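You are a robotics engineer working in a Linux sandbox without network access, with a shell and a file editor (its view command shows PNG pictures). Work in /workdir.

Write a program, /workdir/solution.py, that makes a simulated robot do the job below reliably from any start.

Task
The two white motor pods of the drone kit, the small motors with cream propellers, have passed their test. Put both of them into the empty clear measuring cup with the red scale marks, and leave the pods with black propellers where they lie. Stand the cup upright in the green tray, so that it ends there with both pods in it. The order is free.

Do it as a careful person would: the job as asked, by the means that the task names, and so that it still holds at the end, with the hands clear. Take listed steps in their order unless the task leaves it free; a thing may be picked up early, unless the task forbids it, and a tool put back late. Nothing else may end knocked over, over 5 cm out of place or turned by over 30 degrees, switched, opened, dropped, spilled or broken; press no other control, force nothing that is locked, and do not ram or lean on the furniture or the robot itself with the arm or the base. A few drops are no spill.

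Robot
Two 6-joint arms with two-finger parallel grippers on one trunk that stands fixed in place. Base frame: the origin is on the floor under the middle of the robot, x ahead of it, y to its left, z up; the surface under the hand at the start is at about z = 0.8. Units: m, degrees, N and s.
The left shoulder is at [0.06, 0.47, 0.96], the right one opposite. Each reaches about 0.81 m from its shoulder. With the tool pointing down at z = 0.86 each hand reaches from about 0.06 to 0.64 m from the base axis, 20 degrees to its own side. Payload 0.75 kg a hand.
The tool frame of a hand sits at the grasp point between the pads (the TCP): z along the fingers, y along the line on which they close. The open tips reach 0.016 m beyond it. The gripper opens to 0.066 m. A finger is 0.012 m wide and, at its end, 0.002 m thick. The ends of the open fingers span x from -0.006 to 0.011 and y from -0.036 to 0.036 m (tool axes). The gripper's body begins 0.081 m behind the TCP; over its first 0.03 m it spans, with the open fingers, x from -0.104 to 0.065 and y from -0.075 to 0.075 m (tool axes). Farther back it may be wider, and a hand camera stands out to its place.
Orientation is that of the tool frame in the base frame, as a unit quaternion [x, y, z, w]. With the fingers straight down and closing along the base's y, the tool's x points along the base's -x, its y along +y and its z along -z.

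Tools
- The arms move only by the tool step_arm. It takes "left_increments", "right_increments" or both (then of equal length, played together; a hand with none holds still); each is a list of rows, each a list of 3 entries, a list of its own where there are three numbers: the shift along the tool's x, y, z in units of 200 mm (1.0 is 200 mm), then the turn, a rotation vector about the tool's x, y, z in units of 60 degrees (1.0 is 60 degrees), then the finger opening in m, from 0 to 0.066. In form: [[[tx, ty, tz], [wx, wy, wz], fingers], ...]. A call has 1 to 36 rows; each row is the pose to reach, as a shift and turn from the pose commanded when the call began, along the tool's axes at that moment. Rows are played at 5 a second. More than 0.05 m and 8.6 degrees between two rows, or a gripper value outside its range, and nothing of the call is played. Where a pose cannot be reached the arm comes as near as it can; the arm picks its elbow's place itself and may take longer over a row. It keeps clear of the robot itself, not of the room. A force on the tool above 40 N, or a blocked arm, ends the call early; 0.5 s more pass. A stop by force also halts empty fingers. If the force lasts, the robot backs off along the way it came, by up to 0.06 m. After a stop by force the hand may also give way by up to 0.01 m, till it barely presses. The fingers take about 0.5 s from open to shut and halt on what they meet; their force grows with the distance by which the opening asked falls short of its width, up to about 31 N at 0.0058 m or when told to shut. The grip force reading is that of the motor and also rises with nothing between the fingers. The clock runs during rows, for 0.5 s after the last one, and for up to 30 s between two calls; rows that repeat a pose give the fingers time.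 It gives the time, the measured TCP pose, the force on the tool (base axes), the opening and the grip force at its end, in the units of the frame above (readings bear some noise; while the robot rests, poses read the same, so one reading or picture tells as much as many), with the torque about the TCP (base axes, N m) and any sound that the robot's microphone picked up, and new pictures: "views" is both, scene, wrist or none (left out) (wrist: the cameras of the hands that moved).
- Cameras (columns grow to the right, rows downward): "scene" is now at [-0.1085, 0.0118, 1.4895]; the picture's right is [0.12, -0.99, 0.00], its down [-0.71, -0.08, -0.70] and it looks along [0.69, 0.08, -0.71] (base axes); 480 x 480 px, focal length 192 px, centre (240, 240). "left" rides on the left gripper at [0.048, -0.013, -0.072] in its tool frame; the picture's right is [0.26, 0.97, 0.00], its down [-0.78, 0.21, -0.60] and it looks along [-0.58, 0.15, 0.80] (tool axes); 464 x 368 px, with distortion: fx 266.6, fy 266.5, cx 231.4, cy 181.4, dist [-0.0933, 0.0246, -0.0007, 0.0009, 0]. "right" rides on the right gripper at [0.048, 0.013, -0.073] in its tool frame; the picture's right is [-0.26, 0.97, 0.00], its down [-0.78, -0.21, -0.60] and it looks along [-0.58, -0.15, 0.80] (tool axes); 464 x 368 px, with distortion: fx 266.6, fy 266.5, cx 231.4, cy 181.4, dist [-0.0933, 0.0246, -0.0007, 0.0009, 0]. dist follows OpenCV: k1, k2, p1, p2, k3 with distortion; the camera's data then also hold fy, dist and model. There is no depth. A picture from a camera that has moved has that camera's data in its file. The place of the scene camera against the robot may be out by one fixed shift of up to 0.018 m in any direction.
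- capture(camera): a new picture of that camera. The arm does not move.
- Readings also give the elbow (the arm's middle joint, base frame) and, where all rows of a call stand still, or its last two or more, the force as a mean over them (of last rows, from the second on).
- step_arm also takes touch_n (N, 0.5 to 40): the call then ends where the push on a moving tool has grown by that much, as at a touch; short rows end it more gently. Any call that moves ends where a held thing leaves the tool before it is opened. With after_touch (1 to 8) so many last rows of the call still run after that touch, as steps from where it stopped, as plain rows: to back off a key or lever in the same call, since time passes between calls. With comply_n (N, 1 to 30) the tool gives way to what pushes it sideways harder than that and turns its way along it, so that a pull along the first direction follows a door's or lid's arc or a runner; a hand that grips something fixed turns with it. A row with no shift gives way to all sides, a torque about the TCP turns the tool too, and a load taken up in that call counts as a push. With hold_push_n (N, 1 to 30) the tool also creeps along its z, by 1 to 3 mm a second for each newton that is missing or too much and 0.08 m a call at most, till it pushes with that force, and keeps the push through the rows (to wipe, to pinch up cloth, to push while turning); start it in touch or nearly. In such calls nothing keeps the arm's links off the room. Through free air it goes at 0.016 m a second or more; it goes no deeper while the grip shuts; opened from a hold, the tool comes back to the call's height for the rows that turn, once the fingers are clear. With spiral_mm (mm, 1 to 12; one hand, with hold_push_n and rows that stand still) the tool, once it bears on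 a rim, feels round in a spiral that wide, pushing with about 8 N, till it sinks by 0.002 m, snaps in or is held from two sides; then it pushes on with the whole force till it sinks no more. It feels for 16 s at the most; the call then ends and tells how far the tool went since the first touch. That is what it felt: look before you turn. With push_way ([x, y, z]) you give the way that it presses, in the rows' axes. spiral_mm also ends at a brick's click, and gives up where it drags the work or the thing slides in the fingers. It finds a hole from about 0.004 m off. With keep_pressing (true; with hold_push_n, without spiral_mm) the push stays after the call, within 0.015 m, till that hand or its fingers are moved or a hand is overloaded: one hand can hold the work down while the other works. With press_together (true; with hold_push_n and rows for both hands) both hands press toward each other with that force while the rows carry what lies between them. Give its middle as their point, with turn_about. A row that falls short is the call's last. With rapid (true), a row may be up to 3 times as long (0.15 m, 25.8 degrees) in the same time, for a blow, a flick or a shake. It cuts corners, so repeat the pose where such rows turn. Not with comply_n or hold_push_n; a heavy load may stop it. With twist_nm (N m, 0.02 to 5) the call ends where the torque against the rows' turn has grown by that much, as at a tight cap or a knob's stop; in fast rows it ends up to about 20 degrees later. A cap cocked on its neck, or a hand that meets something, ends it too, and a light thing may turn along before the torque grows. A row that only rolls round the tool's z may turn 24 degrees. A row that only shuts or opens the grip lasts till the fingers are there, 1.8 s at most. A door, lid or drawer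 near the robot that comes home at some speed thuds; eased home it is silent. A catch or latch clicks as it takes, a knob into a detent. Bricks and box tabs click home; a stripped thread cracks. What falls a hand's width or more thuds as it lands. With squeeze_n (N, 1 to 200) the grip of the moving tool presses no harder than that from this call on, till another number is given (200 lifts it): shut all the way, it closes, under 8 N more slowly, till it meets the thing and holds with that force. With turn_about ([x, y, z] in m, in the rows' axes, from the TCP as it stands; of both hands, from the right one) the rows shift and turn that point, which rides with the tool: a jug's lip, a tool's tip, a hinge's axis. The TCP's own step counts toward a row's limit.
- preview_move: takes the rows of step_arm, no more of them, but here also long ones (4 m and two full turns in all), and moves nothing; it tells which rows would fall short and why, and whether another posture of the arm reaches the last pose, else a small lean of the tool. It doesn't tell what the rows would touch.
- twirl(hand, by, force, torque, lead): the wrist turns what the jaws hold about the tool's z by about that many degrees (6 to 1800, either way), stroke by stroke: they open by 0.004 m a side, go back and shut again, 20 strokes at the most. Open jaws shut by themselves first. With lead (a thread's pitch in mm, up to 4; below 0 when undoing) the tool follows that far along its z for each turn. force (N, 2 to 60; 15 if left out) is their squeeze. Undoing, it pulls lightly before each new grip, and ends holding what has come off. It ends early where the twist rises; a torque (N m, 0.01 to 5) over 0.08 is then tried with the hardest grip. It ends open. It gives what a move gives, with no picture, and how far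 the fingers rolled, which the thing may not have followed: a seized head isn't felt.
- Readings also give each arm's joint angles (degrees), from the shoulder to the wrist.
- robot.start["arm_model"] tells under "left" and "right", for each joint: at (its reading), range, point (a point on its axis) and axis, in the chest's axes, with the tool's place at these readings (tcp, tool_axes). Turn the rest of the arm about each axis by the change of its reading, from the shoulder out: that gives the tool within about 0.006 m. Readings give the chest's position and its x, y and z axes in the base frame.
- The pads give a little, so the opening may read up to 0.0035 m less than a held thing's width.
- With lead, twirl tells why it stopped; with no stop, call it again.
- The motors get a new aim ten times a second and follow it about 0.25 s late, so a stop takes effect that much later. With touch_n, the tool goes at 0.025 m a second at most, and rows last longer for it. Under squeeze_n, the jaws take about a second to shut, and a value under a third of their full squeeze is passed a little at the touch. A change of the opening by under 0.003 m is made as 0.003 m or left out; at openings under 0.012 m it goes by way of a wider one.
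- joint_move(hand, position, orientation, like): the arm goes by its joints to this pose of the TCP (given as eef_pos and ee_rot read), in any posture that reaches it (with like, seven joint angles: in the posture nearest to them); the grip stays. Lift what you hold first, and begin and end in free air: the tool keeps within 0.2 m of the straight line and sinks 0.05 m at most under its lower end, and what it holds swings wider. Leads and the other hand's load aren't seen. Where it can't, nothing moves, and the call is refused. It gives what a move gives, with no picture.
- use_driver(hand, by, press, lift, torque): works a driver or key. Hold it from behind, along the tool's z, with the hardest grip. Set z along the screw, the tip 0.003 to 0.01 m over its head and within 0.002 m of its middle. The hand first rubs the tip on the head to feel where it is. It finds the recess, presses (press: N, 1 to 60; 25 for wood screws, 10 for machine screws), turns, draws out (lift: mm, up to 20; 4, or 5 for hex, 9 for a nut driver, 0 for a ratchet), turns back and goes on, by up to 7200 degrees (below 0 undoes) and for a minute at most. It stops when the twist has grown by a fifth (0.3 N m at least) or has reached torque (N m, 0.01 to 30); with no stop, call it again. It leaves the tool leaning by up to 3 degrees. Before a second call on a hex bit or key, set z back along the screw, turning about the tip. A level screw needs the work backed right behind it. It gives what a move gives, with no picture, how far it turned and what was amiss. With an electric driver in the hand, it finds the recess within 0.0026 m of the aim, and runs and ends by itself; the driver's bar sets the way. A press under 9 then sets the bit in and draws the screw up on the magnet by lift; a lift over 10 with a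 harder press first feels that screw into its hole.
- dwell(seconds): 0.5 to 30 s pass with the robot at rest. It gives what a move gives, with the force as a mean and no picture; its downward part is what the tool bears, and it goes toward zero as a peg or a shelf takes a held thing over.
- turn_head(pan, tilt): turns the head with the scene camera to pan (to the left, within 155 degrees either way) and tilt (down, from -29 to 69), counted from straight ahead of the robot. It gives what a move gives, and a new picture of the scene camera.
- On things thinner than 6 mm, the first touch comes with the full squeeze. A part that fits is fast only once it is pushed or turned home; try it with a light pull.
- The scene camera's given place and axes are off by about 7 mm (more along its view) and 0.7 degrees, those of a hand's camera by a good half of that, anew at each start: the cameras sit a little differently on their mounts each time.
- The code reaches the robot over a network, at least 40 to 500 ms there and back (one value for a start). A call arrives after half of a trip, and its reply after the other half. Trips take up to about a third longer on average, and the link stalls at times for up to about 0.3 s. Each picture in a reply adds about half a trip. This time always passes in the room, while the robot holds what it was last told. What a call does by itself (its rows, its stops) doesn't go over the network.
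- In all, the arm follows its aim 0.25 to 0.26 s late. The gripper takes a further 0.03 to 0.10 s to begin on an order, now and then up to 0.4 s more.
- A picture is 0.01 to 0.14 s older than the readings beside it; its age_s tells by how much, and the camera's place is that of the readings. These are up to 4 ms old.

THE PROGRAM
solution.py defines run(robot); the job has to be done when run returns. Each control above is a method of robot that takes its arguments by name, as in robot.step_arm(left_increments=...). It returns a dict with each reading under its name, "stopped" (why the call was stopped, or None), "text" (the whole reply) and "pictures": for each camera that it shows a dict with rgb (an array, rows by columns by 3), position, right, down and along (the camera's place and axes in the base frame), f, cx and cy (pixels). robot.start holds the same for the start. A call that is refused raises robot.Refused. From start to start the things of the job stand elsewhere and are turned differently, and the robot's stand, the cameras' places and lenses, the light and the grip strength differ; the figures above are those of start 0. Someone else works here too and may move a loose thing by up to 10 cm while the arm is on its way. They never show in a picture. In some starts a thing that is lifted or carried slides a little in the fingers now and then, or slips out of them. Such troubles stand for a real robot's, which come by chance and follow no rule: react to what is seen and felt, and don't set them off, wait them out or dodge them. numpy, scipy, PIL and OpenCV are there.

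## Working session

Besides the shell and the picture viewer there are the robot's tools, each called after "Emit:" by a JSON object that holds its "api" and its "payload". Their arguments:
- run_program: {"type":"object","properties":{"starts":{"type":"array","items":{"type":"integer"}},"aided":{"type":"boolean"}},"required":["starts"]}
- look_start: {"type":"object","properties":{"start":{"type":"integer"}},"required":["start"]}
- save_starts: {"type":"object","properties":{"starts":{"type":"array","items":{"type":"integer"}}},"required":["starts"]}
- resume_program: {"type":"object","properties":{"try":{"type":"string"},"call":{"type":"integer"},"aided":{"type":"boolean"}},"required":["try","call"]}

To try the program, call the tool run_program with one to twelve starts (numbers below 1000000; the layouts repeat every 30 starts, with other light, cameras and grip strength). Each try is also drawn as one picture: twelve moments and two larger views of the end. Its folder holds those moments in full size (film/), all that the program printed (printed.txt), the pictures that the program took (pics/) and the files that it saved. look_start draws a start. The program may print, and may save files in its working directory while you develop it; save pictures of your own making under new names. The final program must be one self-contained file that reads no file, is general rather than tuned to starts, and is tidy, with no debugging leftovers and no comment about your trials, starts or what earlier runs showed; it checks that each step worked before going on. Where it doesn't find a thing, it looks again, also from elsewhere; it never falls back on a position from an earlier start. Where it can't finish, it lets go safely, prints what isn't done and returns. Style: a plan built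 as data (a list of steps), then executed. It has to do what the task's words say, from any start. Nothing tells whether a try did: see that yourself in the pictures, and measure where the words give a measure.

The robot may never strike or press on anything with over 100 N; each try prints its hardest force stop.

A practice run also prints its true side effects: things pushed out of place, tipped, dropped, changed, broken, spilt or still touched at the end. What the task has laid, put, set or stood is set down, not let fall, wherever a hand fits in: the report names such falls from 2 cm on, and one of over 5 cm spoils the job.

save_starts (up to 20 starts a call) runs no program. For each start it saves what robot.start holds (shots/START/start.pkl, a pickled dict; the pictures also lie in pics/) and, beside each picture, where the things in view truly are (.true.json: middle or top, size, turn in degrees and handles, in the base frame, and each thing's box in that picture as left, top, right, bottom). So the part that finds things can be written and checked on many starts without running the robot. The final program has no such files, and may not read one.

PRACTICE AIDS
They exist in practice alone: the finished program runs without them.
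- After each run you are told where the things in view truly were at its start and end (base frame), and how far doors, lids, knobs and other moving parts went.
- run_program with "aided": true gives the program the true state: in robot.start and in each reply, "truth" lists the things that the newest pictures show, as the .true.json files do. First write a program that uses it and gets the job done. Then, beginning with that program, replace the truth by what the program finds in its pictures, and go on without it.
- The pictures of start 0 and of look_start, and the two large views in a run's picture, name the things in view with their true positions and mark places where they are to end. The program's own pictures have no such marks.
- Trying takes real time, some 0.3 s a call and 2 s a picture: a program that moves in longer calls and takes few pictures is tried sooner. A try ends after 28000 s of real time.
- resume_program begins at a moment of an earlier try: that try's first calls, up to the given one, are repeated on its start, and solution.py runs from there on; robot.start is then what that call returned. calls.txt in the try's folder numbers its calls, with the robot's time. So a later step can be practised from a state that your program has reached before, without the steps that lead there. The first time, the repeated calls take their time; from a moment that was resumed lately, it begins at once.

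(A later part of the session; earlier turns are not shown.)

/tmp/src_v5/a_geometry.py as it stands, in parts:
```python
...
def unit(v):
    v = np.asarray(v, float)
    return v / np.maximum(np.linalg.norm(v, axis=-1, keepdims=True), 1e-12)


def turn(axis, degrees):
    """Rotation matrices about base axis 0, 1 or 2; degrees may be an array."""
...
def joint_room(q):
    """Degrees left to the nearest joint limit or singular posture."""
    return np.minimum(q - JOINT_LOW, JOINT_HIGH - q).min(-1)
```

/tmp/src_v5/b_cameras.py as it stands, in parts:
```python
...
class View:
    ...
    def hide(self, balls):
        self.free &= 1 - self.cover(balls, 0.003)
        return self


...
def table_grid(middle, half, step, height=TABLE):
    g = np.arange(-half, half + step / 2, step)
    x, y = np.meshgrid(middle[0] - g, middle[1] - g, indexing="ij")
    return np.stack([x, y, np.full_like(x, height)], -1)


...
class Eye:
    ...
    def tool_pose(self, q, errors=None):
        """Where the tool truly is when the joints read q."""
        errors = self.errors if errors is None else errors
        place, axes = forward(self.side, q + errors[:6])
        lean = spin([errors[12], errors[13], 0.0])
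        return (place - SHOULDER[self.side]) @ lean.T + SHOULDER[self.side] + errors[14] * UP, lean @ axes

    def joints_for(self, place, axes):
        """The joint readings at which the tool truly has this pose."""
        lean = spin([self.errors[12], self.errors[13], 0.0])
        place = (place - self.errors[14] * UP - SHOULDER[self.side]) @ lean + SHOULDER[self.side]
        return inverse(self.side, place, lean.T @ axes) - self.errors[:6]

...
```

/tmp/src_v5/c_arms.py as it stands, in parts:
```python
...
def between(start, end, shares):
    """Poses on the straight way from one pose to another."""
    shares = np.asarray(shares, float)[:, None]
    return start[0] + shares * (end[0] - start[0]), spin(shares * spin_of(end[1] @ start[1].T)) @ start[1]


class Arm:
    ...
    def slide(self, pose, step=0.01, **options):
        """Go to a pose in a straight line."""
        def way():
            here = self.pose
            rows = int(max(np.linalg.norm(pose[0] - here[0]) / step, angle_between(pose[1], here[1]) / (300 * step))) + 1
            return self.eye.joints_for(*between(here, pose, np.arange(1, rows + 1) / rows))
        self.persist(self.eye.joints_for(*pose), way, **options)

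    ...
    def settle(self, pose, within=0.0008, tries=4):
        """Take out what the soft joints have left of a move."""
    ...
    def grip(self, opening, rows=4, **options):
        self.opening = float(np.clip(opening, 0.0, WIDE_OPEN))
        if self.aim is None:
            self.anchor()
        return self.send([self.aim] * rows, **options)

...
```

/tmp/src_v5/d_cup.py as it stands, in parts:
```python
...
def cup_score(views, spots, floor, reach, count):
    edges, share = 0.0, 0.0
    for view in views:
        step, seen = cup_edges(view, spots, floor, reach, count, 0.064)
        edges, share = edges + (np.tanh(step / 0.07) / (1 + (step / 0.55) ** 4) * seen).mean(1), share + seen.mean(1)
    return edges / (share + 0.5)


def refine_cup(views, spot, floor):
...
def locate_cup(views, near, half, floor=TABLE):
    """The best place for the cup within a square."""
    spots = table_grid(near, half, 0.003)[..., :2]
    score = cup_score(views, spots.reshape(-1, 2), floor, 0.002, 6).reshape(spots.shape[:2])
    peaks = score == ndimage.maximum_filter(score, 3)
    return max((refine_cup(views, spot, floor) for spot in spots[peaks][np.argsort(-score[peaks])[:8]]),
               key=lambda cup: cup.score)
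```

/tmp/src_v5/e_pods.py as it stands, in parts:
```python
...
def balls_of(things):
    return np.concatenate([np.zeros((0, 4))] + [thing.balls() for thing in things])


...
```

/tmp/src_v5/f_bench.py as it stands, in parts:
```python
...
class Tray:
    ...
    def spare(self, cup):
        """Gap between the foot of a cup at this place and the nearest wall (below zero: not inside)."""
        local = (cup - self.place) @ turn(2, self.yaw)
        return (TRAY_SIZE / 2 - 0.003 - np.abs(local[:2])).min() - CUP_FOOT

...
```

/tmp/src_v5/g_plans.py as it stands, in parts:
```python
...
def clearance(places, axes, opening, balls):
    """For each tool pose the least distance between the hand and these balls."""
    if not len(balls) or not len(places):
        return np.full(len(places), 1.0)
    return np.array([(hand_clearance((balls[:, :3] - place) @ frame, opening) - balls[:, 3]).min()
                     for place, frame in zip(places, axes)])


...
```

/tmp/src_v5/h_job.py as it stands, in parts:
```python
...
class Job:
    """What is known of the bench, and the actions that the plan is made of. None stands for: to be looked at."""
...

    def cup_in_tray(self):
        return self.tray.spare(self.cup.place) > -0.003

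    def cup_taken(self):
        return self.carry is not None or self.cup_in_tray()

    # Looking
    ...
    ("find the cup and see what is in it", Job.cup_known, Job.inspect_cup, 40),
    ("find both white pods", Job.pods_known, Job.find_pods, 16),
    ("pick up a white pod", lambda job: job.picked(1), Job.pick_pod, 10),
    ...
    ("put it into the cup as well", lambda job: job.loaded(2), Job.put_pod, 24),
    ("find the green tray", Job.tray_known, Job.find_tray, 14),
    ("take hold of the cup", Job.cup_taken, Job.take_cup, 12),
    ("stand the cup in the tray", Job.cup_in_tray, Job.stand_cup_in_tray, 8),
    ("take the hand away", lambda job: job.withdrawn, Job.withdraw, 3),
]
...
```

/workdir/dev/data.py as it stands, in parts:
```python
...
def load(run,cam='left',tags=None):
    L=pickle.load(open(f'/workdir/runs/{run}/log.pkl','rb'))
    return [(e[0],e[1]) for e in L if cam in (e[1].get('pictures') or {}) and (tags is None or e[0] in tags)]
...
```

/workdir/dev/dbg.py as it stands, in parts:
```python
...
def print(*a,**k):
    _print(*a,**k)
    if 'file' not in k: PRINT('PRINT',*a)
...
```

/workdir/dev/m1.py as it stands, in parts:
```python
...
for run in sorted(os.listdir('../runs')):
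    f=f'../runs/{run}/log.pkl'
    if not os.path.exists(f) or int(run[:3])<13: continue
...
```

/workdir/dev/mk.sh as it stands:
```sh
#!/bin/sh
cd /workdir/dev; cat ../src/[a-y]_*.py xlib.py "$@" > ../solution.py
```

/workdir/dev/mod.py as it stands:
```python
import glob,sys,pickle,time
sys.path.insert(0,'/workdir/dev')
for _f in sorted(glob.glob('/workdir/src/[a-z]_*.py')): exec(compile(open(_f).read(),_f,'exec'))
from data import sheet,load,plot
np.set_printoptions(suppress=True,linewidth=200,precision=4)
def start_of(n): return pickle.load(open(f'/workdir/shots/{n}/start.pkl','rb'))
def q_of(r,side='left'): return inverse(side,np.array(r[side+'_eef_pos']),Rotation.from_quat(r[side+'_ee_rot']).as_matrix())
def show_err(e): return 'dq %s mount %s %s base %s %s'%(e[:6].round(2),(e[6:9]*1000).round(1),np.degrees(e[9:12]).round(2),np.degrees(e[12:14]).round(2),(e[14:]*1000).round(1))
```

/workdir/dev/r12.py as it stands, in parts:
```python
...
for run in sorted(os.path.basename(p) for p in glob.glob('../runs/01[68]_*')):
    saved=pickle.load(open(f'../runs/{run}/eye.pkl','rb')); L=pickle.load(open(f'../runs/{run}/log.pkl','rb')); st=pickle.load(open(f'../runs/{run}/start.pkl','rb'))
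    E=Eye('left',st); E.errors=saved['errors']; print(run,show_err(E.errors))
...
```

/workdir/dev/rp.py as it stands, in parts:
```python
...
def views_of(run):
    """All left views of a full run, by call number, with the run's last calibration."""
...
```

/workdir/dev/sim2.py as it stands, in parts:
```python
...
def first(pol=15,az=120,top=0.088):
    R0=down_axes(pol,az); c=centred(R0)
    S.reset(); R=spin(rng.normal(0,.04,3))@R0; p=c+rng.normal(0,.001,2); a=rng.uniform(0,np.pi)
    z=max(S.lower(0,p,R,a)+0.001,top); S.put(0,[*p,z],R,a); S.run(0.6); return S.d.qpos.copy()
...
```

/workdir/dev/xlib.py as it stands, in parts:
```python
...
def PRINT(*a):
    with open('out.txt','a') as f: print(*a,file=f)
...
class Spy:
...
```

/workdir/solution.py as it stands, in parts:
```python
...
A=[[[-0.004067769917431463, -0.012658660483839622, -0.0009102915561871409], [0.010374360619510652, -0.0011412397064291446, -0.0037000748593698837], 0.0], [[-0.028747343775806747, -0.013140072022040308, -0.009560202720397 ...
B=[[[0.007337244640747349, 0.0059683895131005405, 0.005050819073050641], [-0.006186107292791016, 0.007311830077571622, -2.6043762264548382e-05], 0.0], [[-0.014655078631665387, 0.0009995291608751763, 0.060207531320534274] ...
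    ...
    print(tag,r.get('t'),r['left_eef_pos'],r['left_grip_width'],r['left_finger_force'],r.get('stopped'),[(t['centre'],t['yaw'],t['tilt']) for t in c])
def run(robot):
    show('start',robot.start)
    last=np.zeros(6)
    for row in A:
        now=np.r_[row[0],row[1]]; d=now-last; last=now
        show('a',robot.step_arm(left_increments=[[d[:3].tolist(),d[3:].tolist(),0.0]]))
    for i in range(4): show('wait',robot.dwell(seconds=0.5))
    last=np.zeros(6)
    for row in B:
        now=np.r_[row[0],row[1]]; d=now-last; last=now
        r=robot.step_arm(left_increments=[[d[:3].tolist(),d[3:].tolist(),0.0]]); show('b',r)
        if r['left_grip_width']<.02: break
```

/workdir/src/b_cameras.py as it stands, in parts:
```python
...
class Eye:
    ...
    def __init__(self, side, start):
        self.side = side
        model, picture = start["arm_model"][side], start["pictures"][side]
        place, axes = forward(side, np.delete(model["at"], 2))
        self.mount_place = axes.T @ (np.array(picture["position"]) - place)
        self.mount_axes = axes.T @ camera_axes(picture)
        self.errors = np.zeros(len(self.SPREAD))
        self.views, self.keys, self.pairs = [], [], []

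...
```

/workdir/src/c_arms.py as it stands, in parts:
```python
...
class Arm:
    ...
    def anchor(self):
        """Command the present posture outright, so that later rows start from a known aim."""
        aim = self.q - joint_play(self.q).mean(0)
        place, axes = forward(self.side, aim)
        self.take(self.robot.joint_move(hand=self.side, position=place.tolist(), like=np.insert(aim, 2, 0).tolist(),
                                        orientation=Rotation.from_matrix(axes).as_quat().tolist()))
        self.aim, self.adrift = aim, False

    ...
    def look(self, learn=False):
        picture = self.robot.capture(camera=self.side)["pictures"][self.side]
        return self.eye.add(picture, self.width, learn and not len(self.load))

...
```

View /tmp/a.png

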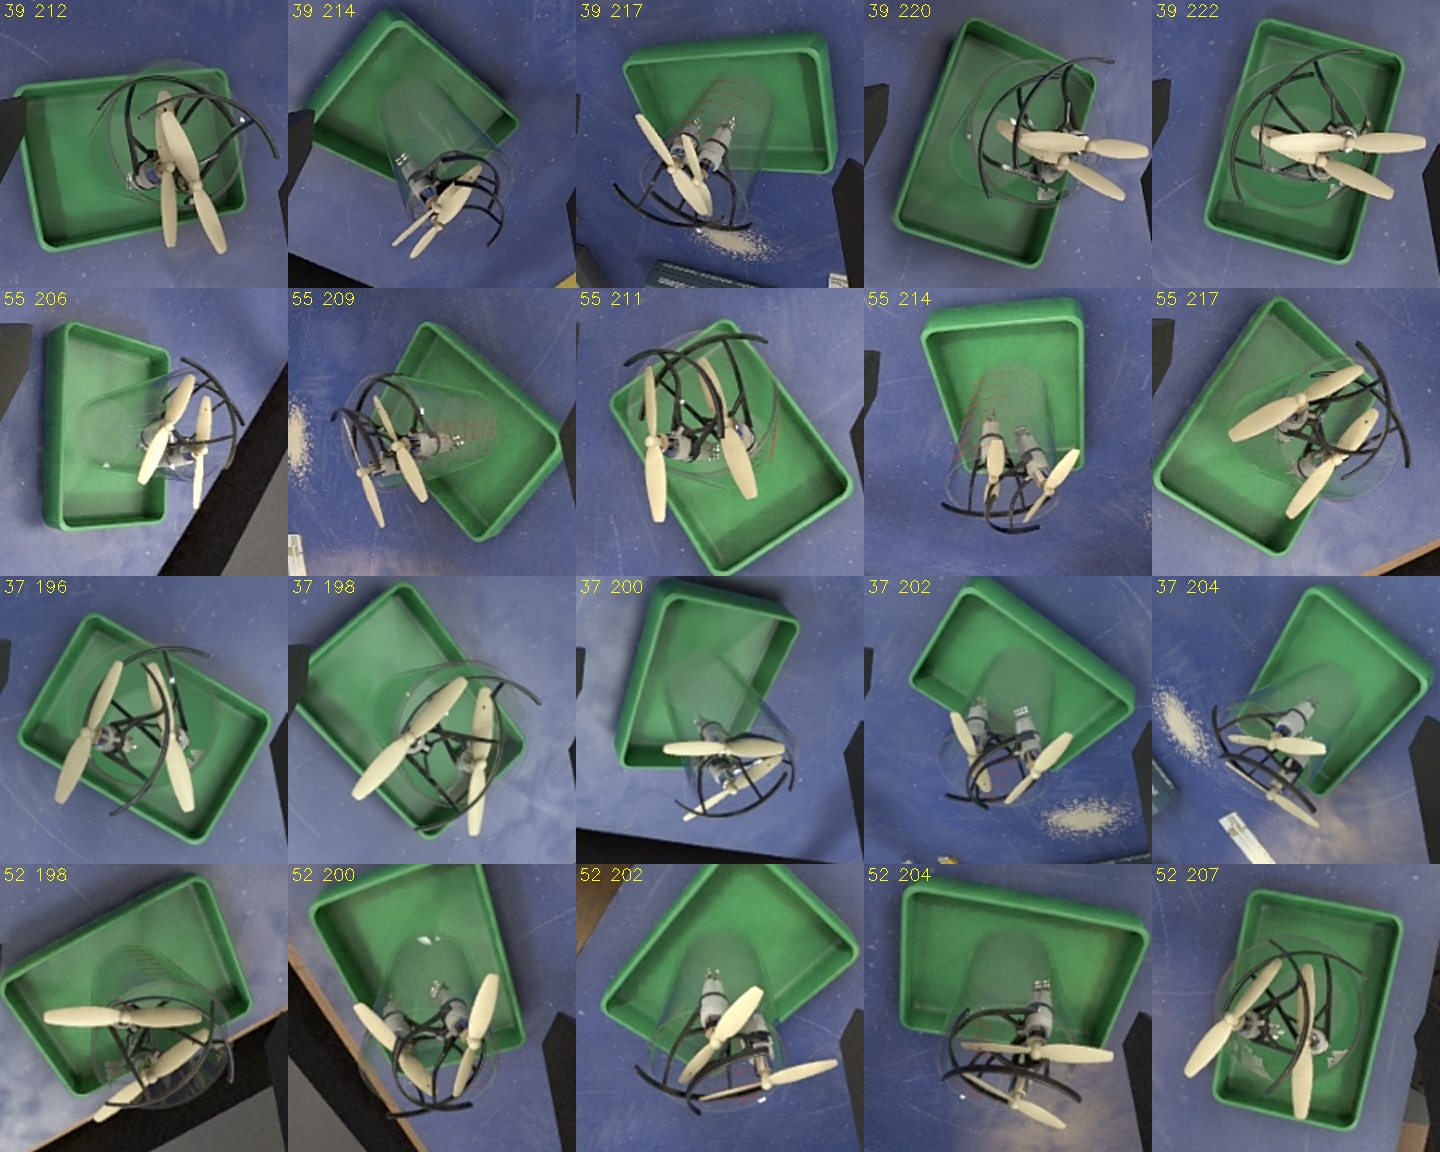

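```bash
cd /workdir/dev; cat > k10.py <<'E'
from rp import *
import os
S='/tmp/cupsets.pkl'
if not os.path.exists(S):
    sets=[]
    for run in '020_start39 021_start55 020_start37 021_start52 019_start33 021_start51 020_start49 025_start2 021_start54 019_start36 020_start47 021_start53'.split():
        N=pickle.load(open(f'../runs/{run}/eye.pkl','rb'))['notes']; C=[(n,v) for n,v in N if v[0]=='cup']
        E,V=views_of(run); cont=[v[1] for n,v in N if v[0]=='contents'][-1]
        pods=[Pod(p['place'],p['axes'],p['blade'],p['white']) for p in cont]
        for tag,(n,v) in (('bench',C[-3]),('tray',C[-1])):
            ks=[k for k in V if k<=n][-5:]; vs=[V[k] for k in ks]
            if tag=='tray': vs=[w.hide(balls_of(pods)) for w in vs]
            sets.append((run,tag,v[1],vs))
    pickle.dump(sets,open(S,'wb'))
sets=pickle.load(open(S,'rb'))
M={'max':lambda c:np.log(c.max(-1)+10),
   'chroma':lambda c:.5*np.log(c.max(-1)-c.min(-1)+10),
   'max-.5min':lambda c:np.log(c.max(-1)-.5*c.min(-1)+10),
   'max-.7r':lambda c:.8*np.log(np.maximum(c.max(-1)-.7*c[...,0],0)+10),
   'max-r':lambda c:.6*np.log(np.maximum(c.max(-1)-c[...,0],0)+15),
   }
for run,tag,place,vs in sets:
    s='%s %-5s'%(run[-2:],tag); ref=None
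    for name,f in M.items():
        brightness=lru_cache(16)(lambda view,f=f:cv2.GaussianBlur(f(view.rgb.astype(np.float32)),(0,0),.7))
        spots=table_grid(place,.13,.003)[...,:2]; score=cup_score(vs,spots.reshape(-1,2),place[2],.002,6).reshape(spots.shape[:2])
        peaks=score==ndimage.maximum_filter(score,3); cups=[refine_cup(vs,p,place[2]) for p in spots[peaks][np.argsort(-score[peaks])[:8]]]
        true=locate_cup(vs,place,.006,place[2]); false=max([c.score for c in cups if np.linalg.norm(c.place-true.place)>.005],default=0)
        s+=' | %s %.2f/%.2f d%.1f'%(name,true.score,false,np.linalg.norm(true.place-place)*1000)
    print(s,flush=True)
E
python k10.py | sort -k2
```

```text
51 bench | max 0.59/0.22 d0.0 | chroma 0.59/0.22 d0.0 | max-.5min 0.59/0.22 d0.0 | max-.7r 0.59/0.22 d0.0 | max-r 0.59/0.22 d0.0
39 bench | max 0.69/0.30 d0.2 | chroma 0.69/0.30 d0.2 | max-.5min 0.69/0.30 d0.2 | max-.7r 0.69/0.30 d0.2 | max-r 0.69/0.30 d0.2
36 bench | max 0.72/0.22 d0.1 | chroma 0.72/0.22 d0.1 | max-.5min 0.72/0.22 d0.1 | max-.7r 0.72/0.22 d0.1 | max-r 0.72/0.22 d0.1
33 bench | max 0.72/0.22 d0.3 | chroma 0.72/0.22 d0.3 | max-.5min 0.72/0.22 d0.3 | max-.7r 0.72/0.22 d0.3 | max-r 0.72/0.22 d0.3
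49 bench | max 0.76/0.27 d0.1 | chroma 0.76/0.27 d0.1 | max-.5min 0.76/0.27 d0.1 | max-.7r 0.76/0.27 d0.1 | max-r 0.76/0.27 d0.1
37 bench | max 0.76/0.32 d0.2 | chroma 0.76/0.32 d0.2 | max-.5min 0.76/0.32 d0.2 | max-.7r 0.76/0.32 d0.2 | max-r 0.76/0.32 d0.2
52 bench | max 0.79/0.36 d0.1 | chroma 0.79/0.36 d0.1 | max-.5min 0.79/0.36 d0.1 | max-.7r 0.79/0.36 d0.1 | max-r 0.79/0.36 d0.1
55 bench | max 0.80/0.21 d0.1 | chroma 0.80/0.21 d0.1 | max-.5min 0.80/0.21 d0.1 | max-.7r 0.80/0.21 d0.1 | max-r 0.80/0.21 d0.1
t2 bench | max 0.80/0.37 d0.1 | chroma 0.80/0.37 d0.1 | max-.5min 0.80/0.37 d0.1 | max-.7r 0.80/0.37 d0.1 | max-r 0.80/0.37 d0.1
47 bench | max 0.81/0.30 d0.1 | chroma 0.81/0.30 d0.1 | max-.5min 0.81/0.30 d0.1 | max-.7r 0.81/0.30 d0.1 | max-r 0.81/0.30 d0.1
54 bench | max 0.82/0.31 d0.1 | chroma 0.82/0.31 d0.1 | max-.5min 0.82/0.31 d0.1 | max-.7r 0.82/0.31 d0.1 | max-r 0.82/0.31 d0.1
53 bench | max 0.85/0.25 d0.2 | chroma 0.85/0.25 d0.2 | max-.5min 0.85/0.25 d0.2 | max-.7r 0.85/0.25 d0.2 | max-r 0.85/0.25 d0.2
33 tray  | max 0.33/0.31 d0.1 | chroma 0.33/0.31 d0.1 | max-.5min 0.33/0.31 d0.1 | max-.7r 0.33/0.31 d0.1 | max-r 0.33/0.31 d0.1
39 tray  | max 0.36/0.33 d0.8 | chroma 0.36/0.33 d0.8 | max-.5min 0.36/0.33 d0.8 | max-.7r 0.36/0.33 d0.8 | max-r 0.36/0.33 d0.8
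55 tray  | max 0.38/0.33 d0.2 | chroma 0.38/0.33 d0.2 | max-.5min 0.38/0.33 d0.2 | max-.7r 0.38/0.33 d0.2 | max-r 0.38/0.33 d0.2
t2 tray  | max 0.40/0.29 d0.2 | chroma 0.40/0.29 d0.2 | max-.5min 0.40/0.29 d0.2 | max-.7r 0.40/0.29 d0.2 | max-r 0.40/0.29 d0.2
37 tray  | max 0.42/0.26 d1.5 | chroma 0.42/0.26 d1.5 | max-.5min 0.42/0.26 d1.5 | max-.7r 0.42/0.26 d1.5 | max-r 0.42/0.26 d1.5
49 tray  | max 0.42/0.27 d0.9 | chroma 0.42/0.27 d0.9 | max-.5min 0.42/0.27 d0.9 | max-.7r 0.42/0.27 d0.9 | max-r 0.42/0.27 d0.9
47 tray  | max 0.45/0.28 d0.2 | chroma 0.45/0.28 d0.2 | max-.5min 0.45/0.28 d0.2 | max-.7r 0.45/0.28 d0.2 | max-r 0.45/0.28 d0.2
53 tray  | max 0.46/0.27 d0.1 | chroma 0.46/0.27 d0.1 | max-.5min 0.46/0.27 d0.1 | max-.7r 0.46/0.27 d0.1 | max-r 0.46/0.27 d0.1
36 tray  | max 0.47/0.33 d0.9 | chroma 0.47/0.33 d0.9 | max-.5min 0.47/0.33 d0.9 | max-.7r 0.47/0.33 d0.9 | max-r 0.47/0.33 d0.9
51 tray  | max 0.60/0.31 d0.2 | chroma 0.60/0.31 d0.2 | max-.5min 0.60/0.31 d0.2 | max-.7r 0.60/0.31 d0.2 | max-r 0.60/0.31 d0.2
54 tray  | max 0.61/0.27 d0.1 | chroma 0.61/0.27 d0.1 | max-.5min 0.61/0.27 d0.1 | max-.7r 0.61/0.27 d0.1 | max-r 0.61/0.27 d0.1
52 tray  | max 0.61/0.34 d0.4 | chroma 0.61/0.34 d0.4 | max-.5min 0.61/0.34 d0.4 | max-.7r 0.61/0.34 d0.4 | max-r 0.61/0.34 d0.4
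```

```bash
cd /workdir/dev; sed -i 's/^        brightness=lru_cache/        mod.brightness=lru_cache/; s/^import os$/import os,mod/' k10.py; python k10.py | sort -k2
```

```text
51 bench | max 0.59/0.22 d0.0 | chroma 0.37/0.32 d5.9 | max-.5min 0.49/0.30 d1.5 | max-.7r 0.38/0.32 d4.3 | max-r 0.36/0.28 d6.4
39 bench | max 0.69/0.30 d0.2 | chroma 0.25/0.31 d9.1 | max-.5min 0.55/0.31 d1.0 | max-.7r 0.38/0.34 d3.8 | max-r 0.25/0.36 d7.7
36 bench | max 0.72/0.22 d0.1 | chroma 0.34/0.28 d5.3 | max-.5min 0.60/0.24 d1.3 | max-.7r 0.45/0.43 d1.6 | max-r 0.35/0.30 d5.2
33 bench | max 0.72/0.22 d0.3 | chroma 0.32/0.29 d4.2 | max-.5min 0.61/0.21 d0.7 | max-.7r 0.49/0.43 d2.7 | max-r 0.31/0.29 d4.1
49 bench | max 0.76/0.27 d0.1 | chroma 0.36/0.34 d3.7 | max-.5min 0.63/0.28 d1.3 | max-.7r 0.50/0.26 d2.4 | max-r 0.38/0.30 d3.7
37 bench | max 0.76/0.32 d0.2 | chroma 0.29/0.33 d4.1 | max-.5min 0.65/0.35 d1.0 | max-.7r 0.49/0.37 d2.4 | max-r 0.31/0.36 d4.1
52 bench | max 0.79/0.36 d0.1 | chroma 0.32/0.31 d3.8 | max-.5min 0.71/0.36 d0.1 | max-.7r 0.46/0.34 d1.6 | max-r 0.33/0.36 d4.8
55 bench | max 0.80/0.21 d0.1 | chroma 0.30/0.26 d4.4 | max-.5min 0.75/0.26 d0.4 | max-.7r 0.55/0.28 d1.5 | max-r 0.35/0.27 d4.4
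t2 bench | max 0.80/0.37 d0.1 | chroma 0.33/0.38 d3.4 | max-.5min 0.76/0.38 d0.3 | max-.7r 0.53/0.40 d0.5 | max-r 0.35/0.42 d3.4
47 bench | max 0.81/0.30 d0.1 | chroma 0.29/0.30 d3.8 | max-.5min 0.72/0.29 d0.7 | max-.7r 0.58/0.23 d2.9 | max-r 0.31/0.32 d3.8
54 bench | max 0.82/0.31 d0.1 | chroma 0.36/0.34 d4.3 | max-.5min 0.71/0.29 d0.3 | max-.7r 0.55/0.30 d2.0 | max-r 0.37/0.33 d3.5
53 bench | max 0.85/0.25 d0.2 | chroma 0.36/0.31 d3.6 | max-.5min 0.81/0.27 d0.1 | max-.7r 0.64/0.29 d0.2 | max-r 0.38/0.33 d3.6
33 tray  | max 0.33/0.31 d0.1 | chroma 0.22/0.38 d3.0 | max-.5min 0.30/0.35 d3.7 | max-.7r 0.27/0.37 d3.7 | max-r 0.25/0.41 d2.9
39 tray  | max 0.36/0.33 d0.8 | chroma 0.28/0.35 d3.0 | max-.5min 0.39/0.35 d1.6 | max-.7r 0.34/0.37 d1.4 | max-r 0.29/0.37 d2.1
55 tray  | max 0.38/0.33 d0.2 | chroma 0.36/0.28 d4.2 | max-.5min 0.43/0.32 d0.1 | max-.7r 0.41/0.26 d0.5 | max-r 0.41/0.41 d4.4
t2 tray  | max 0.40/0.29 d0.2 | chroma 0.38/0.28 d3.5 | max-.5min 0.46/0.28 d0.3 | max-.7r 0.44/0.24 d0.4 | max-r 0.40/0.24 d4.1
37 tray  | max 0.42/0.26 d1.5 | chroma 0.31/0.25 d2.1 | max-.5min 0.44/0.27 d1.9 | max-.7r 0.39/0.26 d1.8 | max-r 0.33/0.31 d2.2
49 tray  | max 0.42/0.27 d0.9 | chroma 0.30/0.27 d3.8 | max-.5min 0.39/0.27 d0.3 | max-.7r 0.35/0.25 d0.8 | max-r 0.32/0.33 d3.7
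47 tray  | max 0.45/0.28 d0.2 | chroma 0.35/0.25 d4.7 | max-.5min 0.40/0.27 d1.0 | max-.7r 0.42/0.37 d4.4 | max-r 0.39/0.28 d4.8
53 tray  | max 0.46/0.27 d0.1 | chroma 0.30/0.28 d6.1 | max-.5min 0.39/0.31 d1.7 | max-.7r 0.32/0.31 d2.4 | max-r 0.32/0.26 d6.1
36 tray  | max 0.47/0.33 d0.9 | chroma 0.33/0.29 d4.3 | max-.5min 0.46/0.29 d1.1 | max-.7r 0.40/0.28 d3.5 | max-r 0.36/0.30 d4.3
51 tray  | max 0.60/0.31 d0.2 | chroma 0.48/0.23 d2.1 | max-.5min 0.61/0.29 d0.2 | max-.7r 0.54/0.27 d0.3 | max-r 0.45/0.44 d2.3
54 tray  | max 0.61/0.27 d0.1 | chroma 0.47/0.23 d1.9 | max-.5min 0.65/0.25 d0.1 | max-.7r 0.59/0.25 d0.6 | max-r 0.51/0.30 d2.2
52 tray  | max 0.61/0.34 d0.4 | chroma 0.42/0.25 d1.5 | max-.5min 0.59/0.36 d0.4 | max-.7r 0.54/0.33 d0.9 | max-r 0.45/0.26 d1.6
```

```bash
cd /workdir/dev; cat > hg.py <<'E'
# resume test: grip the cup at another height and carry it to and fro
from mod import *
run,ng,dh=sys.argv[1],int(sys.argv[2]),float(sys.argv[3])
L=pickle.load(open(f'../runs/{run}/log.pkl','rb')); E=pickle.load(open(f'../runs/{run}/eye.pkl','rb')); st=pickle.load(open(f'../runs/{run}/start.pkl','rb'))
eye=Eye('left',st); eye.errors=E['errors']; P,A=eye.tool_pose(q_of(L[ng-1][1]))
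small=dict(arm_model=st['arm_model'],pictures={'left':{k:(np.asarray(v).tolist() if k in('position','right','down','along') else 0) for k,v in st['pictures']['left'].items()}})
src=''.join(open(f).read() for f in sorted(glob.glob('../src/[a-c]_*.py')))+open('xlib.py').read()
open('../solution.py','w').write(src+'''
def run(robot):
    spy=Spy(robot); r=dict(spy.dwell(seconds=.5)); r.update(%r); spy.start=r
    arm=Arm(spy,'left'); arm.eye.errors=np.array(%r); P=np.array(%r)+%f*UP; A=np.array(%r)
    def show(tag):
        c=[t for t in spy.truth if t['name']=='measuring cup'][0]; h=arm.pose; d=(np.array(c['centre'])-h[0])*1000
        if tag=='shut': show.d0=d; show.last=None
        d=d-show.d0; fwd=unit(A[:,2]*[1,1,0]); row=(round(d@fwd),round(d[2]),c['tilt'])
        if show.last is None or np.abs(np.subtract(row,show.last)).max()>1: PRINT(tag,spy.last['t'],'out,up,tilt',row,'w',arm.width,arm.squeeze); show.last=row
    ready=P-.06*A[:,2]; arm.slide((ready,A)); arm.settle((ready,A)); arm.slide((P-.02*A[:,2],A),.006); arm.slide((P,A),.005); arm.settle((P,A))
    arm.grip(0.0,9,squeeze_n=25); show('shut')
    for k in range(1,5): arm.slide((P+.009*k*UP,A),.006); show('lift')
    for k in list(range(1,9))+list(range(7,-1,-1))+list(range(1,9))+list(range(7,-1,-1)):
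        arm.slide((P+.036*UP+k*np.array([-.008,-.02,0]),A),.012); show('carry %%d'%%k)
        if arm.width<.04: break
    PRINT('end',spy.last['t'])
'''%(small,E['errors'].tolist(),P.tolist(),dh,A.tolist()))
E
python hg.py 025_start8 257 0.012
```

```text
(no output)
```

Emit:
{"api": "resume_program", "payload": {"try": "025_start8", "call": 250, "aided": true}}

```text
start 8: the program ran to its end; ended at 622 s after 46 calls; force stops 0; side effects: nut cup is still touched; picture: runs/027_start8/film.png
truly, at the start (base frame, m): white clockwise motor pod middle [0.654, 0.169, 0.82], turned 2.0 degrees; measuring cup middle [0.418, 0.187, 0.84], turned 98.0 degrees; white clockwise motor pod middle [0.578, 0.102, 0.816], turned -63.0 degrees; green pass tray top [0.307, -0.05, 0.803], turned 52.0 degrees; pass tray middle [0.307, -0.05, 0.811], turned 52.0 degrees; arm card middle [0.497, 0.234, 0.804], turned 177.0 degrees; zip bag middle [0.508, 0.118, 0.803], its own corners [[0.462, 0.15, 0.804], [0.458, 0.092, 0.805], [0.552, 0.086, 0.802], [0.556, 0.144, 0.805]], 100% lying open; guide cover middle [0.56, 0.24, 0.803], turned to -0.0 degrees (shut 0.0, open 178.0); build guide middle [0.56, 0.24, 0.802], turned -86.0 degrees; hub power key middle [0.523, 0.423, 0.806], slid to -0.0 (shut 0.0, open 0.002); arm card middle [0.532, -0.025, 0.801], turned -88.0 degrees; arm card middle [0.591, 0.231, 0.806], turned 180.0 degrees; black anticlockwise motor pod middle [0.589, 0.166, 0.821], turned 87.0 degrees; arm card middle [0.597, 0.242, 0.804], turned -180.0 degrees; propeller middle [0.601, 0.184, 0.806], turned to 1.3 degrees (shut 0.0, open 360.0); flight hub middle [0.55, 0.45, 0.809], turned -90.0 degrees
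truly, at the end (base frame, m): white clockwise motor pod middle [0.433, 0.185, 0.901], turned -16.0 degrees; measuring cup middle [0.414, 0.18, 0.867], turned 105.0 degrees; white clockwise motor pod middle [0.423, 0.194, 0.882], turned -53.0 degrees; green pass tray top [0.307, -0.05, 0.803], turned 52.0 degrees; propeller middle [0.424, 0.209, 0.897], turned to 56.6 degrees (shut 0.0, open 360.0); propeller middle [0.418, 0.212, 0.895], turned to -6.8 degrees (shut 0.0, open 360.0); micro plug middle [0.478, 0.106, 0.802], turned -94.0 degrees; zip bag middle [0.508, 0.118, 0.803], its own corners [[0.462, 0.15, 0.804], [0.458, 0.092, 0.805], [0.552, 0.086, 0.804], [0.556, 0.144, 0.806]], 100% lying open; charging lead middle [0.507, 0.12, 0.802]; USB plug middle [0.518, 0.124, 0.803], turned -124.0 degrees; guide cover middle [0.56, 0.24, 0.803], turned to -0.0 degrees (shut 0.0, open 178.0); build guide middle [0.56, 0.24, 0.802], turned -87.0 degrees; charger start key middle [0.603, -0.436, 0.833], slid to -0.0 (shut 0.0, open 0.002); drone canopy middle [0.618, 0.061, 0.809], turned -90.0 degrees; charger mode slider middle [0.602, -0.366, 0.838], slid to 0.0 (shut 0.0, open 0.032); arm card middle [0.532, -0.025, 0.801], turned -88.0 degrees
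truly, parts that move: guide cover turns from 0 (shut) to 178 (open) degrees: -0 at the start, -0 to -0 on the way, -0 at the end; hub power key slides from 0 (shut) to 2 (open) mm: -0 at the start, -0 to -0 on the way, -0 at the end; propeller turns from 0 (shut) to 360 (open) degrees: 1.3 at the start, 1.3 to 26.2 on the way, 26.2 at the end; charger start key slides from 0 (shut) to 2 (open) mm: -0 at the start, -0 to -0 on the way, -0 at the end; throttle dial turns from 0 (shut) to 120 (open) degrees: 0 at the start, 0 to 0 on the way, 0 at the end; propeller turns from 0 (shut) to 360 (open) degrees: 1.3 at the start, 1.3 to 1.3 on the way, 1.3 at the end; propeller turns from 0 (shut) to 360 (open) degrees: 0 at the start, 0 to 0 on the way, 0 at the end; test key slides from 0 (shut) to 2 (open) mm: -0 at the start, -0 to -0 on the way, -0 at the end
```

```bash
cd /workdir/runs; d=$(ls -d * | tail -1); echo $d; grep -v "## moved" $d/out.txt
```

```text
027_start8
shut 565.7 out,up,tilt (0, 0, 0) w 0.054 22.8
lift 567.2 out,up,tilt (6, -4, 17) w 0.0548 24.1
carry 3 576.5 out,up,tilt (9, -12, 32) w 0.054 23.3
end 621.6
```

```bash
cd /workdir/dev; cat > k11.py <<'E'
from mod import *
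for f in sorted(glob.glob('/workdir/runs/0[1-9][0-9]_start*/eye.pkl')):
    d=f[:-8]
    if len(sys.argv)>1 and d.split('/')[-1][:3]<sys.argv[1]: continue
    try: E=pickle.load(open(f,'rb')); L=pickle.load(open(d+'/log.pkl','rb'))
    except Exception: continue
    N=E.get('notes',[]); g=[n for n,v in N if v[0]=='shut on cup']
    if not g: continue
    ng=g[-1]; eye=Eye('left',pickle.load(open(d+'/start.pkl','rb'))); eye.errors=E['errors']
    T=eye.tool_pose(q_of(L[ng-1][1])); k=ng
    while L[k][1].get("left_grip_width",0)<.06: k+=1
    if L[k-1][0]=="capture": k-=1
    cup=[v[1] for n,v in N if v[0]=='cup' and n<ng][-1]; cont=[v[1] for n,v in N if v[0]=='contents' and n<ng][-1]
    if not cont: continue
    com=np.mean([p['place']+p['axes']@POD_BALANCE for p in cont],0)-cup; fwd=unit(T[1][:,2]*[1,1,0])
    tilts=[t.get('tilt') for nm,r,kw in L[ng:k] for t in r.get('truth',[]) if t['name']=='measuring cup']
    rel=[(np.array(t['centre'])-eye.tool_pose(q_of(r))[0])*1000 for nm,r,kw in L[ng-1:k] if 'left_eef_pos' in r for t in r.get('truth',[]) if t['name']=='measuring cup']
    w=[r['left_grip_width'] for nm,r,kw in L[ng-1:k] if 'left_grip_width' in r]
    dd=(rel[-3]-rel[0]) if len(rel)>3 else None
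    print(d[-11:],'h %.0f com along %5.1f across %5.1f z %.0f'%((T[0][2]-.8)*1000,com@fwd*1000,com@T[1][:,1]*1000,com[2]*1000),'tilt',max(tilts,default=None),'w %.1f %.1f'%(w[0]*1000,w[-1]*1000),'' if dd is None else 'out %.0f up %.0f'%(dd@fwd,dd[2]))
E
python k11.py 019
```

```text
019_start31 h 52 com along  -7.6 across  -2.3 z 66 tilt 1 w 53.1 53.1 out 3 up 0
019_start32 h 53 com along   1.0 across   9.4 z 66 tilt 1 w 52.9 52.9 out 1 up 1
019_start33 h 51 com along  -8.4 across  -1.8 z 66 tilt 1 w 52.7 52.0 out -4 up 3
019_start35 h 51 com along  -7.2 across  -1.0 z 65 tilt 1 w 53.1 53.1 out 1 up 0
019_start36 h 52 com along   5.3 across   5.9 z 66 tilt 1 w 52.6 52.6 out 1 up 1
019_start43 h 52 com along   8.3 across  -0.9 z 65 tilt 2 w 53.0 52.3 out -3 up 2
020_start37 h 52 com along  -4.8 across  -5.8 z 66 tilt 1 w 52.9 52.9 out -0 up -1
020_start38 h 52 com along  -6.0 across   2.2 z 67 tilt 1 w 52.9 52.9 out -2 up -0
020_start39 h 52 com along   2.8 across -12.1 z 65 tilt 2 w 52.4 51.8 out -8 up 2
020_start40 h 53 com along  -6.9 across   0.6 z 65 tilt 1 w 53.3 53.3 out -3 up -1
020_start47 h 51 com along   4.5 across   8.8 z 67 tilt 1 w 53.0 53.0 out -0 up -0
020_start49 h 50 com along  -7.5 across   3.3 z 66 tilt 3 w 52.8 51.3 out -3 up 4
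020_start50 h 52 com along  -8.7 across  -0.7 z 66 tilt 1 w 53.1 52.0 out -3 up 3
021_start51 h 53 com along  -9.0 across  -2.8 z 66 tilt None w 53.6 53.6 
021_start52 h 52 com along  -8.9 across  -1.0 z 65 tilt None w 53.2 53.2 
021_start53 h 54 com along   5.5 across   7.9 z 65 tilt None w 53.7 53.7 
021_start54 h 55 com along   5.9 across   5.4 z 64 tilt None w 53.6 53.6 
021_start55 h 51 com along  -9.7 across   0.4 z 65 tilt None w 53.0 53.0 
021_start56 h 51 com along  -7.0 across  -0.2 z 65 tilt None w 52.7 53.1 
021_start57 h 52 com along   4.6 across  -1.9 z 64 tilt None w 53.0 53.2 
/025_start1 h 53 com along  -1.1 across   1.4 z 61 tilt 1 w 53.0 53.0 out 0 up 0
/025_start2 h 50 com along   2.3 across   3.6 z 65 tilt 1 w 52.8 52.8 out 2 up -1
/025_start5 h 52 com along   0.3 across  -2.0 z 62 tilt 1 w 52.9 51.8 out -3 up 2
/025_start6 h 52 com along   4.9 across   5.8 z 65 tilt 1 w 52.9 52.9 out -1 up 0
/025_start8 h 52 com along  -5.6 across  -4.6 z 68 tilt 86 w 52.5 2.2 
/025_start9 h 52 com along  -8.9 across  -0.8 z 66 tilt 1 w 52.4 52.4 out 0 up -1
```

```bash
cd /workdir/dev; cat > k12.py <<'E'
from mod import *
for f in sorted(glob.glob('/workdir/runs/0[1-9][0-9]_start*/log.pkl')):
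    d=f[:-8]
    if d.split('/')[-1][:3]<sys.argv[1]: continue
    try: L=pickle.load(open(f,'rb'))
    except Exception: continue
    runs=[];cur=None
    for i,(nm,r,kw) in enumerate(L):
        if nm!='step_arm' or 'left_increments' not in kw: continue
        if kw['left_increments'][-1][2]==0 and r['left_grip_width']>.001:
            if cur is None: cur=[]; runs.append(cur)
            cur.append((i+1,r['left_grip_width'],r['left_finger_force']))
        else: cur=None
    s=''
    for c in runs:
        F=np.array([x[2] for x in c]); m=np.median(F); s+=' | n%d w%.1f F%.0f'%(len(c),c[0][1]*1000,m)+''.join(' LOW@%d:%.1f'%(x[0]-c[0][0],x[2]) for x in c if x[2]<.75*m)
    print(d[-11:],s)
E
python k12.py 018
```

```text
018_start33  | n14 w2.5 F33 | n14 w2.5 F33 | n23 w2.5 F33
018_start41  | n33 w2.5 F33 | n17 w2.5 F33 | n10 w53.2 F10
018_start42  | n36 w2.4 F33 | n35 w2.4 F33 | n9 w53.0 F10
018_start43  | n15 w2.5 F33 | n13 w2.5 F33 | n10 w53.3 F10
018_start44  | n16 w2.5 F33 | n16 w2.5 F33 | n8 w53.3 F10
018_start45  | n18 w2.6 F27 | n17 w2.6 F27 | n9 w52.8 F10
019_start31  | n17 w2.4 F33 | n15 w2.1 F33 | n10 w53.1 F10
019_start32  | n16 w2.5 F33 | n13 w2.5 F33 | n6 w52.9 F10
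019_start33  | n20 w2.5 F33 | n23 w2.5 F33 | n9 w52.7 F10
019_start35  | n17 w2.6 F24 | n15 w2.6 F24 | n5 w53.1 F11
019_start36  | n15 w2.8 F25 | n20 w2.8 F25 | n9 w52.6 F12
019_start43  | n16 w2.5 F33 | n23 w2.5 F33 | n10 w53.0 F9
020_start37  | n17 w2.5 F33 | n13 w2.5 F33 | n10 w52.9 F10
020_start38  | n15 w2.7 F24 | n13 w2.7 F24 | n10 w52.9 F11
020_start39  | n16 w2.5 F24 | n17 w2.8 F24 | n10 w52.4 F11
020_start40  | n22 w2.5 F33 | n17 w2.5 F33 | n6 w53.3 F10
020_start47  | n15 w2.3 F32 | n13 w2.3 F32 | n9 w53.0 F10
020_start49  | n14 w2.7 F29 | n18 w2.7 F29 | n10 w52.8 F11
020_start50  | n14 w2.5 F33 | n20 w2.5 F33 | n8 w53.1 F10
021_start51  | n15 w2.6 F33 | n17 w2.6 F33 | n8 w53.6 F10
021_start52  | n16 w2.5 F33 | n14 w2.5 F33 | n7 w53.2 F10
021_start53  | n15 w2.4 F33 | n16 w2.4 F33 | n6 w53.7 F10
021_start54  | n19 w2.5 F33 | n17 w2.5 F33 | n6 w53.6 F10
021_start55  | n16 w2.4 F24 | n17 w2.7 F24 | n7 w53.0 F12
021_start56  | n17 w2.5 F33 | n13 w2.5 F33 | n9 w52.7 F11
021_start57  | n14 w2.6 F28 | n16 w2.6 F28 | n9 w53.0 F11
/024_start1  | n2 w2.2 F30
/024_start2  | n3 w2.6 F30
/024_start5  | n4 w2.2 F33
/024_start6  | n17 w2.5 F30 | n2 w2.5 F30
/024_start8  | n16 w2.6 F33 | n3 w2.6 F33
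/024_start9  | n34 w2.5 F33 | n3 w2.5 F32
/025_start1  | n2 w2.5 F30 | n13 w2.5 F30 | n16 w2.5 F30 | n15 w53.0 F23 | n9 w53.0 F24
/025_start2  | n3 w2.6 F30 | n19 w2.6 F30 | n15 w2.6 F30 | n9 w52.8 F23
/025_start5  | n4 w2.5 F33 | n14 w2.5 F33 | n13 w2.5 F33 | n9 w52.9 F20
/025_start6  | n16 w2.5 F30 | n2 w2.5 F30 | n15 w2.5 F30 | n9 w52.9 F23
/025_start8  | n18 w2.6 F33 | n3 w2.6 F33 | n6 w2.6 F33 | n15 w2.6 F33 | n3 w52.5 F22 LOW@2:0.0
/025_start9  | n15 w2.5 F33 | n3 w2.5 F33 | n12 w2.2 F33 | n10 w52.4 F22
```

```bash
cd /workdir/dev; python - <<'E'
s=open('hg.py').read()
s=s.replace("small=dict(","""N=E['notes']; cup=[v[1] for n,v in N if v[0]=='cup' and n<ng][-1]; cont=[v[1] for n,v in N if v[0]=='contents' and n<ng][-1]
com=np.mean([p['place']+p['axes']@POD_BALANCE for p in cont],0)-cup
az=min(range(-90,90),key=lambda a:abs(com@unit((turn(2,a)@A)[:,2]*[1,1,0]))) if len(sys.argv)>4 else 0
az+=float(sys.argv[4]) if len(sys.argv)>4 else 0
A0=A; A=turn(2,az)@A; print('turned',az,'room',joint_room(eye.joints_for(P,A)),'gap',clearance([P+dh*UP],[A],.054,balls_of([Pod(p['place'],p['axes'],p['blade'],True) for p in cont])))
small=dict(""")
s=s.replace("ready=P-.06*A[:,2]; arm.slide((ready,A));","ready=P-.06*A[:,2]; [arm.slide((P-.07*B[:,2],B)) for B in between(arm.pose,(P,A),[.25,.5,.75,1])[1]]; arm.slide((ready,A));")
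s=s.replace("list(range(1,9))+list(range(7,-1,-1))+list(range(1,9))+list(range(7,-1,-1))","list(range(1,8))")
s=s.replace("for k in range(1,5): arm.slide((P+.009*k*UP,A),.006); show('lift')","arm.slide((P+.036*UP,A),.006); show('lift')")
s=s.replace("list(range(1,8))","(7,0,7)").replace("arm.slide((P+.036*UP+k*np.array([-.008,-.02,0]),A),.012)","arm.slide((P+.036*UP+k*np.array([-.008,-.02,0]),A),.012)")
open('hg.py','w').write(s)
E
python hg.py 025_start8 257 0.006 0
```

```text
turned -52.0 room -0.5710830435638172 gap [-0.0055]
```

Emit:
{"api": "resume_program", "payload": {"try": "025_start8", "call": 250, "aided": true}}

```text
start 8: the program crashed; ended at 562 s after 9 calls; force stops 0; side effects: none; picture: runs/028_start8/film.png
truly, at the start (base frame, m): white clockwise motor pod middle [0.654, 0.169, 0.82], turned 2.0 degrees; measuring cup middle [0.418, 0.187, 0.84], turned 98.0 degrees; white clockwise motor pod middle [0.578, 0.102, 0.816], turned -63.0 degrees; green pass tray top [0.307, -0.05, 0.803], turned 52.0 degrees; pass tray middle [0.307, -0.05, 0.811], turned 52.0 degrees; arm card middle [0.497, 0.234, 0.804], turned 177.0 degrees; zip bag middle [0.508, 0.118, 0.803], its own corners [[0.462, 0.15, 0.804], [0.458, 0.092, 0.805], [0.552, 0.086, 0.802], [0.556, 0.144, 0.805]], 100% lying open; guide cover middle [0.56, 0.24, 0.803], turned to -0.0 degrees (shut 0.0, open 178.0); build guide middle [0.56, 0.24, 0.802], turned -86.0 degrees; hub power key middle [0.523, 0.423, 0.806], slid to -0.0 (shut 0.0, open 0.002); arm card middle [0.532, -0.025, 0.801], turned -88.0 degrees; arm card middle [0.591, 0.231, 0.806], turned 180.0 degrees; black anticlockwise motor pod middle [0.589, 0.166, 0.821], turned 87.0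 degrees; arm card middle [0.597, 0.242, 0.804], turned -180.0 degrees; propeller middle [0.601, 0.184, 0.806], turned to 1.3 degrees (shut 0.0, open 360.0); flight hub middle [0.55, 0.45, 0.809], turned -90.0 degrees
truly, at the end (base frame, m): white clockwise motor pod middle [0.423, 0.174, 0.879], turned -32.0 degrees; measuring cup middle [0.418, 0.187, 0.84], turned 98.0 degrees; white clockwise motor pod middle [0.418, 0.19, 0.861], turned -63.0 degrees; green pass tray top [0.307, -0.05, 0.803], turned 52.0 degrees; propeller middle [0.419, 0.199, 0.884], turned to 26.2 degrees (shut 0.0, open 360.0); propeller middle [0.413, 0.202, 0.881], turned to -6.2 degrees (shut 0.0, open 360.0); arm card middle [0.497, 0.234, 0.804], turned 177.0 degrees; charging lead middle [0.507, 0.12, 0.802]; micro plug middle [0.478, 0.106, 0.802], turned -94.0 degrees; zip bag middle [0.508, 0.118, 0.803], its own corners [[0.462, 0.15, 0.804], [0.458, 0.092, 0.805], [0.552, 0.086, 0.804], [0.556, 0.144, 0.806]], 100% lying open; USB plug middle [0.518, 0.124, 0.803], turned -124.0 degrees; guide cover middle [0.56, 0.24, 0.803], turned to -0.0 degrees (shut 0.0, open 178.0); build guide middle [0.56, 0.24, 0.802], turned -87.0 degrees; arm card middle [0.591, 0.231, 0.806], turned 180.0 degrees; drone canopy middle [0.618, 0.061, 0.809], turned -90.0 degrees; charger start key middle [0.603, -0.436, 0.833], slid to -0.0 (shut 0.0, open 0.002)
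truly, parts that move: guide cover turns from 0 (shut) to 178 (open) degrees: -0 at the start, -0 to -0 on the way, -0 at the end; hub power key slides from 0 (shut) to 2 (open) mm: -0 at the start, -0 to -0 on the way, -0 at the end; propeller turns from 0 (shut) to 360 (open) degrees: 1.3 at the start, 1.3 to 1.3 on the way, 1.3 at the end; propeller turns from 0 (shut) to 360 (open) degrees: 26.2 at the start, 26.2 to 26.2 on the way, 26.2 at the end; propeller turns from 0 (shut) to 360 (open) degrees: -6.2 at the start, -6.2 to -6.2 on the way, -6.2 at the end; charger start key slides from 0 (shut) to 2 (open) mm: -0 at the start, -0 to -0 on the way, -0 at the end
Traceback (most recent call last):
  File "solution.py", line 667, in run
    ready=P-.06*A[:,2]; [arm.slide((P-.07*B[:,2],B)) for B in between(arm.pose,(P,A),[.25,.5,.75,1])[1]]; arm.slide((ready,A)); arm.settle((ready,A)); arm.slide((P-.02*A[:,2],A),.006); arm.slide((P,A),.005); arm.settle((P,A))
                         ~~~~~~~~~^^^^^^^^^^^^^^^^^^
  File "solution.py", line 527, in slide
    self.persist(self.eye.joints_for(*pose), way, **options)
    ~~~~~~~~~~~~^^^^^^^^^^^^^^^^^^^^^^^^^^^^^^^^^^^^^^^^^^^^
  File "solution.py", line 487, in persist
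    raise Trouble("the arm is held back")
<run_path>.Trouble: the arm is held back
```

```bash
cd /workdir/runs; d=$(ls -d * | tail -1); echo $d; cat $d/out.txt
```

```text
028_start8
SHORT 6 ['left hand out of reach, approached as far as the arm can: row 3 (row 3: joint 5 at its end (1 is at the shoulder); short by 0.002 m and 5.0 degrees)']
SHORT 7 ['left hand out of reach, approached as far as the arm can: row 2 (row 2: joint 5 at its end (1 is at the shoulder); short by 0.004 m and 3.0 degrees)']
SHORT 8 ['left hand out of reach, approached as far as the arm can: row 2 (row 2: joint 5 at its end (1 is at the shoulder); short by 0.005 m and 4.0 degrees)']
SHORT 9 ['left hand out of reach, approached as far as the arm can: row 2 (row 2: joint 2, 5 at its end (1 is at the shoulder); short by 0.006 m and 4.0 degrees)']
```

```bash
cd /workdir; python - <<'E'
s=open('src/h_job.py').read()
s=s.replace('''    ("find the green tray", Job.tray_known, Job.find_tray, 14),
    ("take hold of the cup", Job.cup_taken, Job.take_cup, 12),
    ("stand the cup in the tray", Job.cup_in_tray, Job.stand_cup_in_tray, 8),
''','')
s=s.replace('''    ("find both white pods"''','''    ("find the green tray", Job.tray_known, Job.find_tray, 14),
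    ("take hold of the cup", Job.cup_taken, Job.take_cup, 12),
    ("stand the cup in the tray", Job.cup_stood, Job.stand_cup_in_tray, 8),
    ("find both white pods"''')
s=s.replace('''    def cup_in_tray(self):
        return self.tray.spare(self.cup.place) > -0.003

    def cup_taken(self):
        return self.carry is not None or self.cup_in_tray()
''','''    def cup_stood(self):
        """A cup that is moved out of the tray while a pod is on its way gets that pod first."""
        return self.tray.spare(self.cup.place) > -0.003 or self.held is not None

    def cup_taken(self):
        return self.carry is not None or self.cup_stood()
''')
open('src/h_job.py','w').write(s)
E
cd dev; echo "LEAST_CUP=0.3" > low.py; ./mk.sh dbg.py low.py
```

```text
(no output)
```

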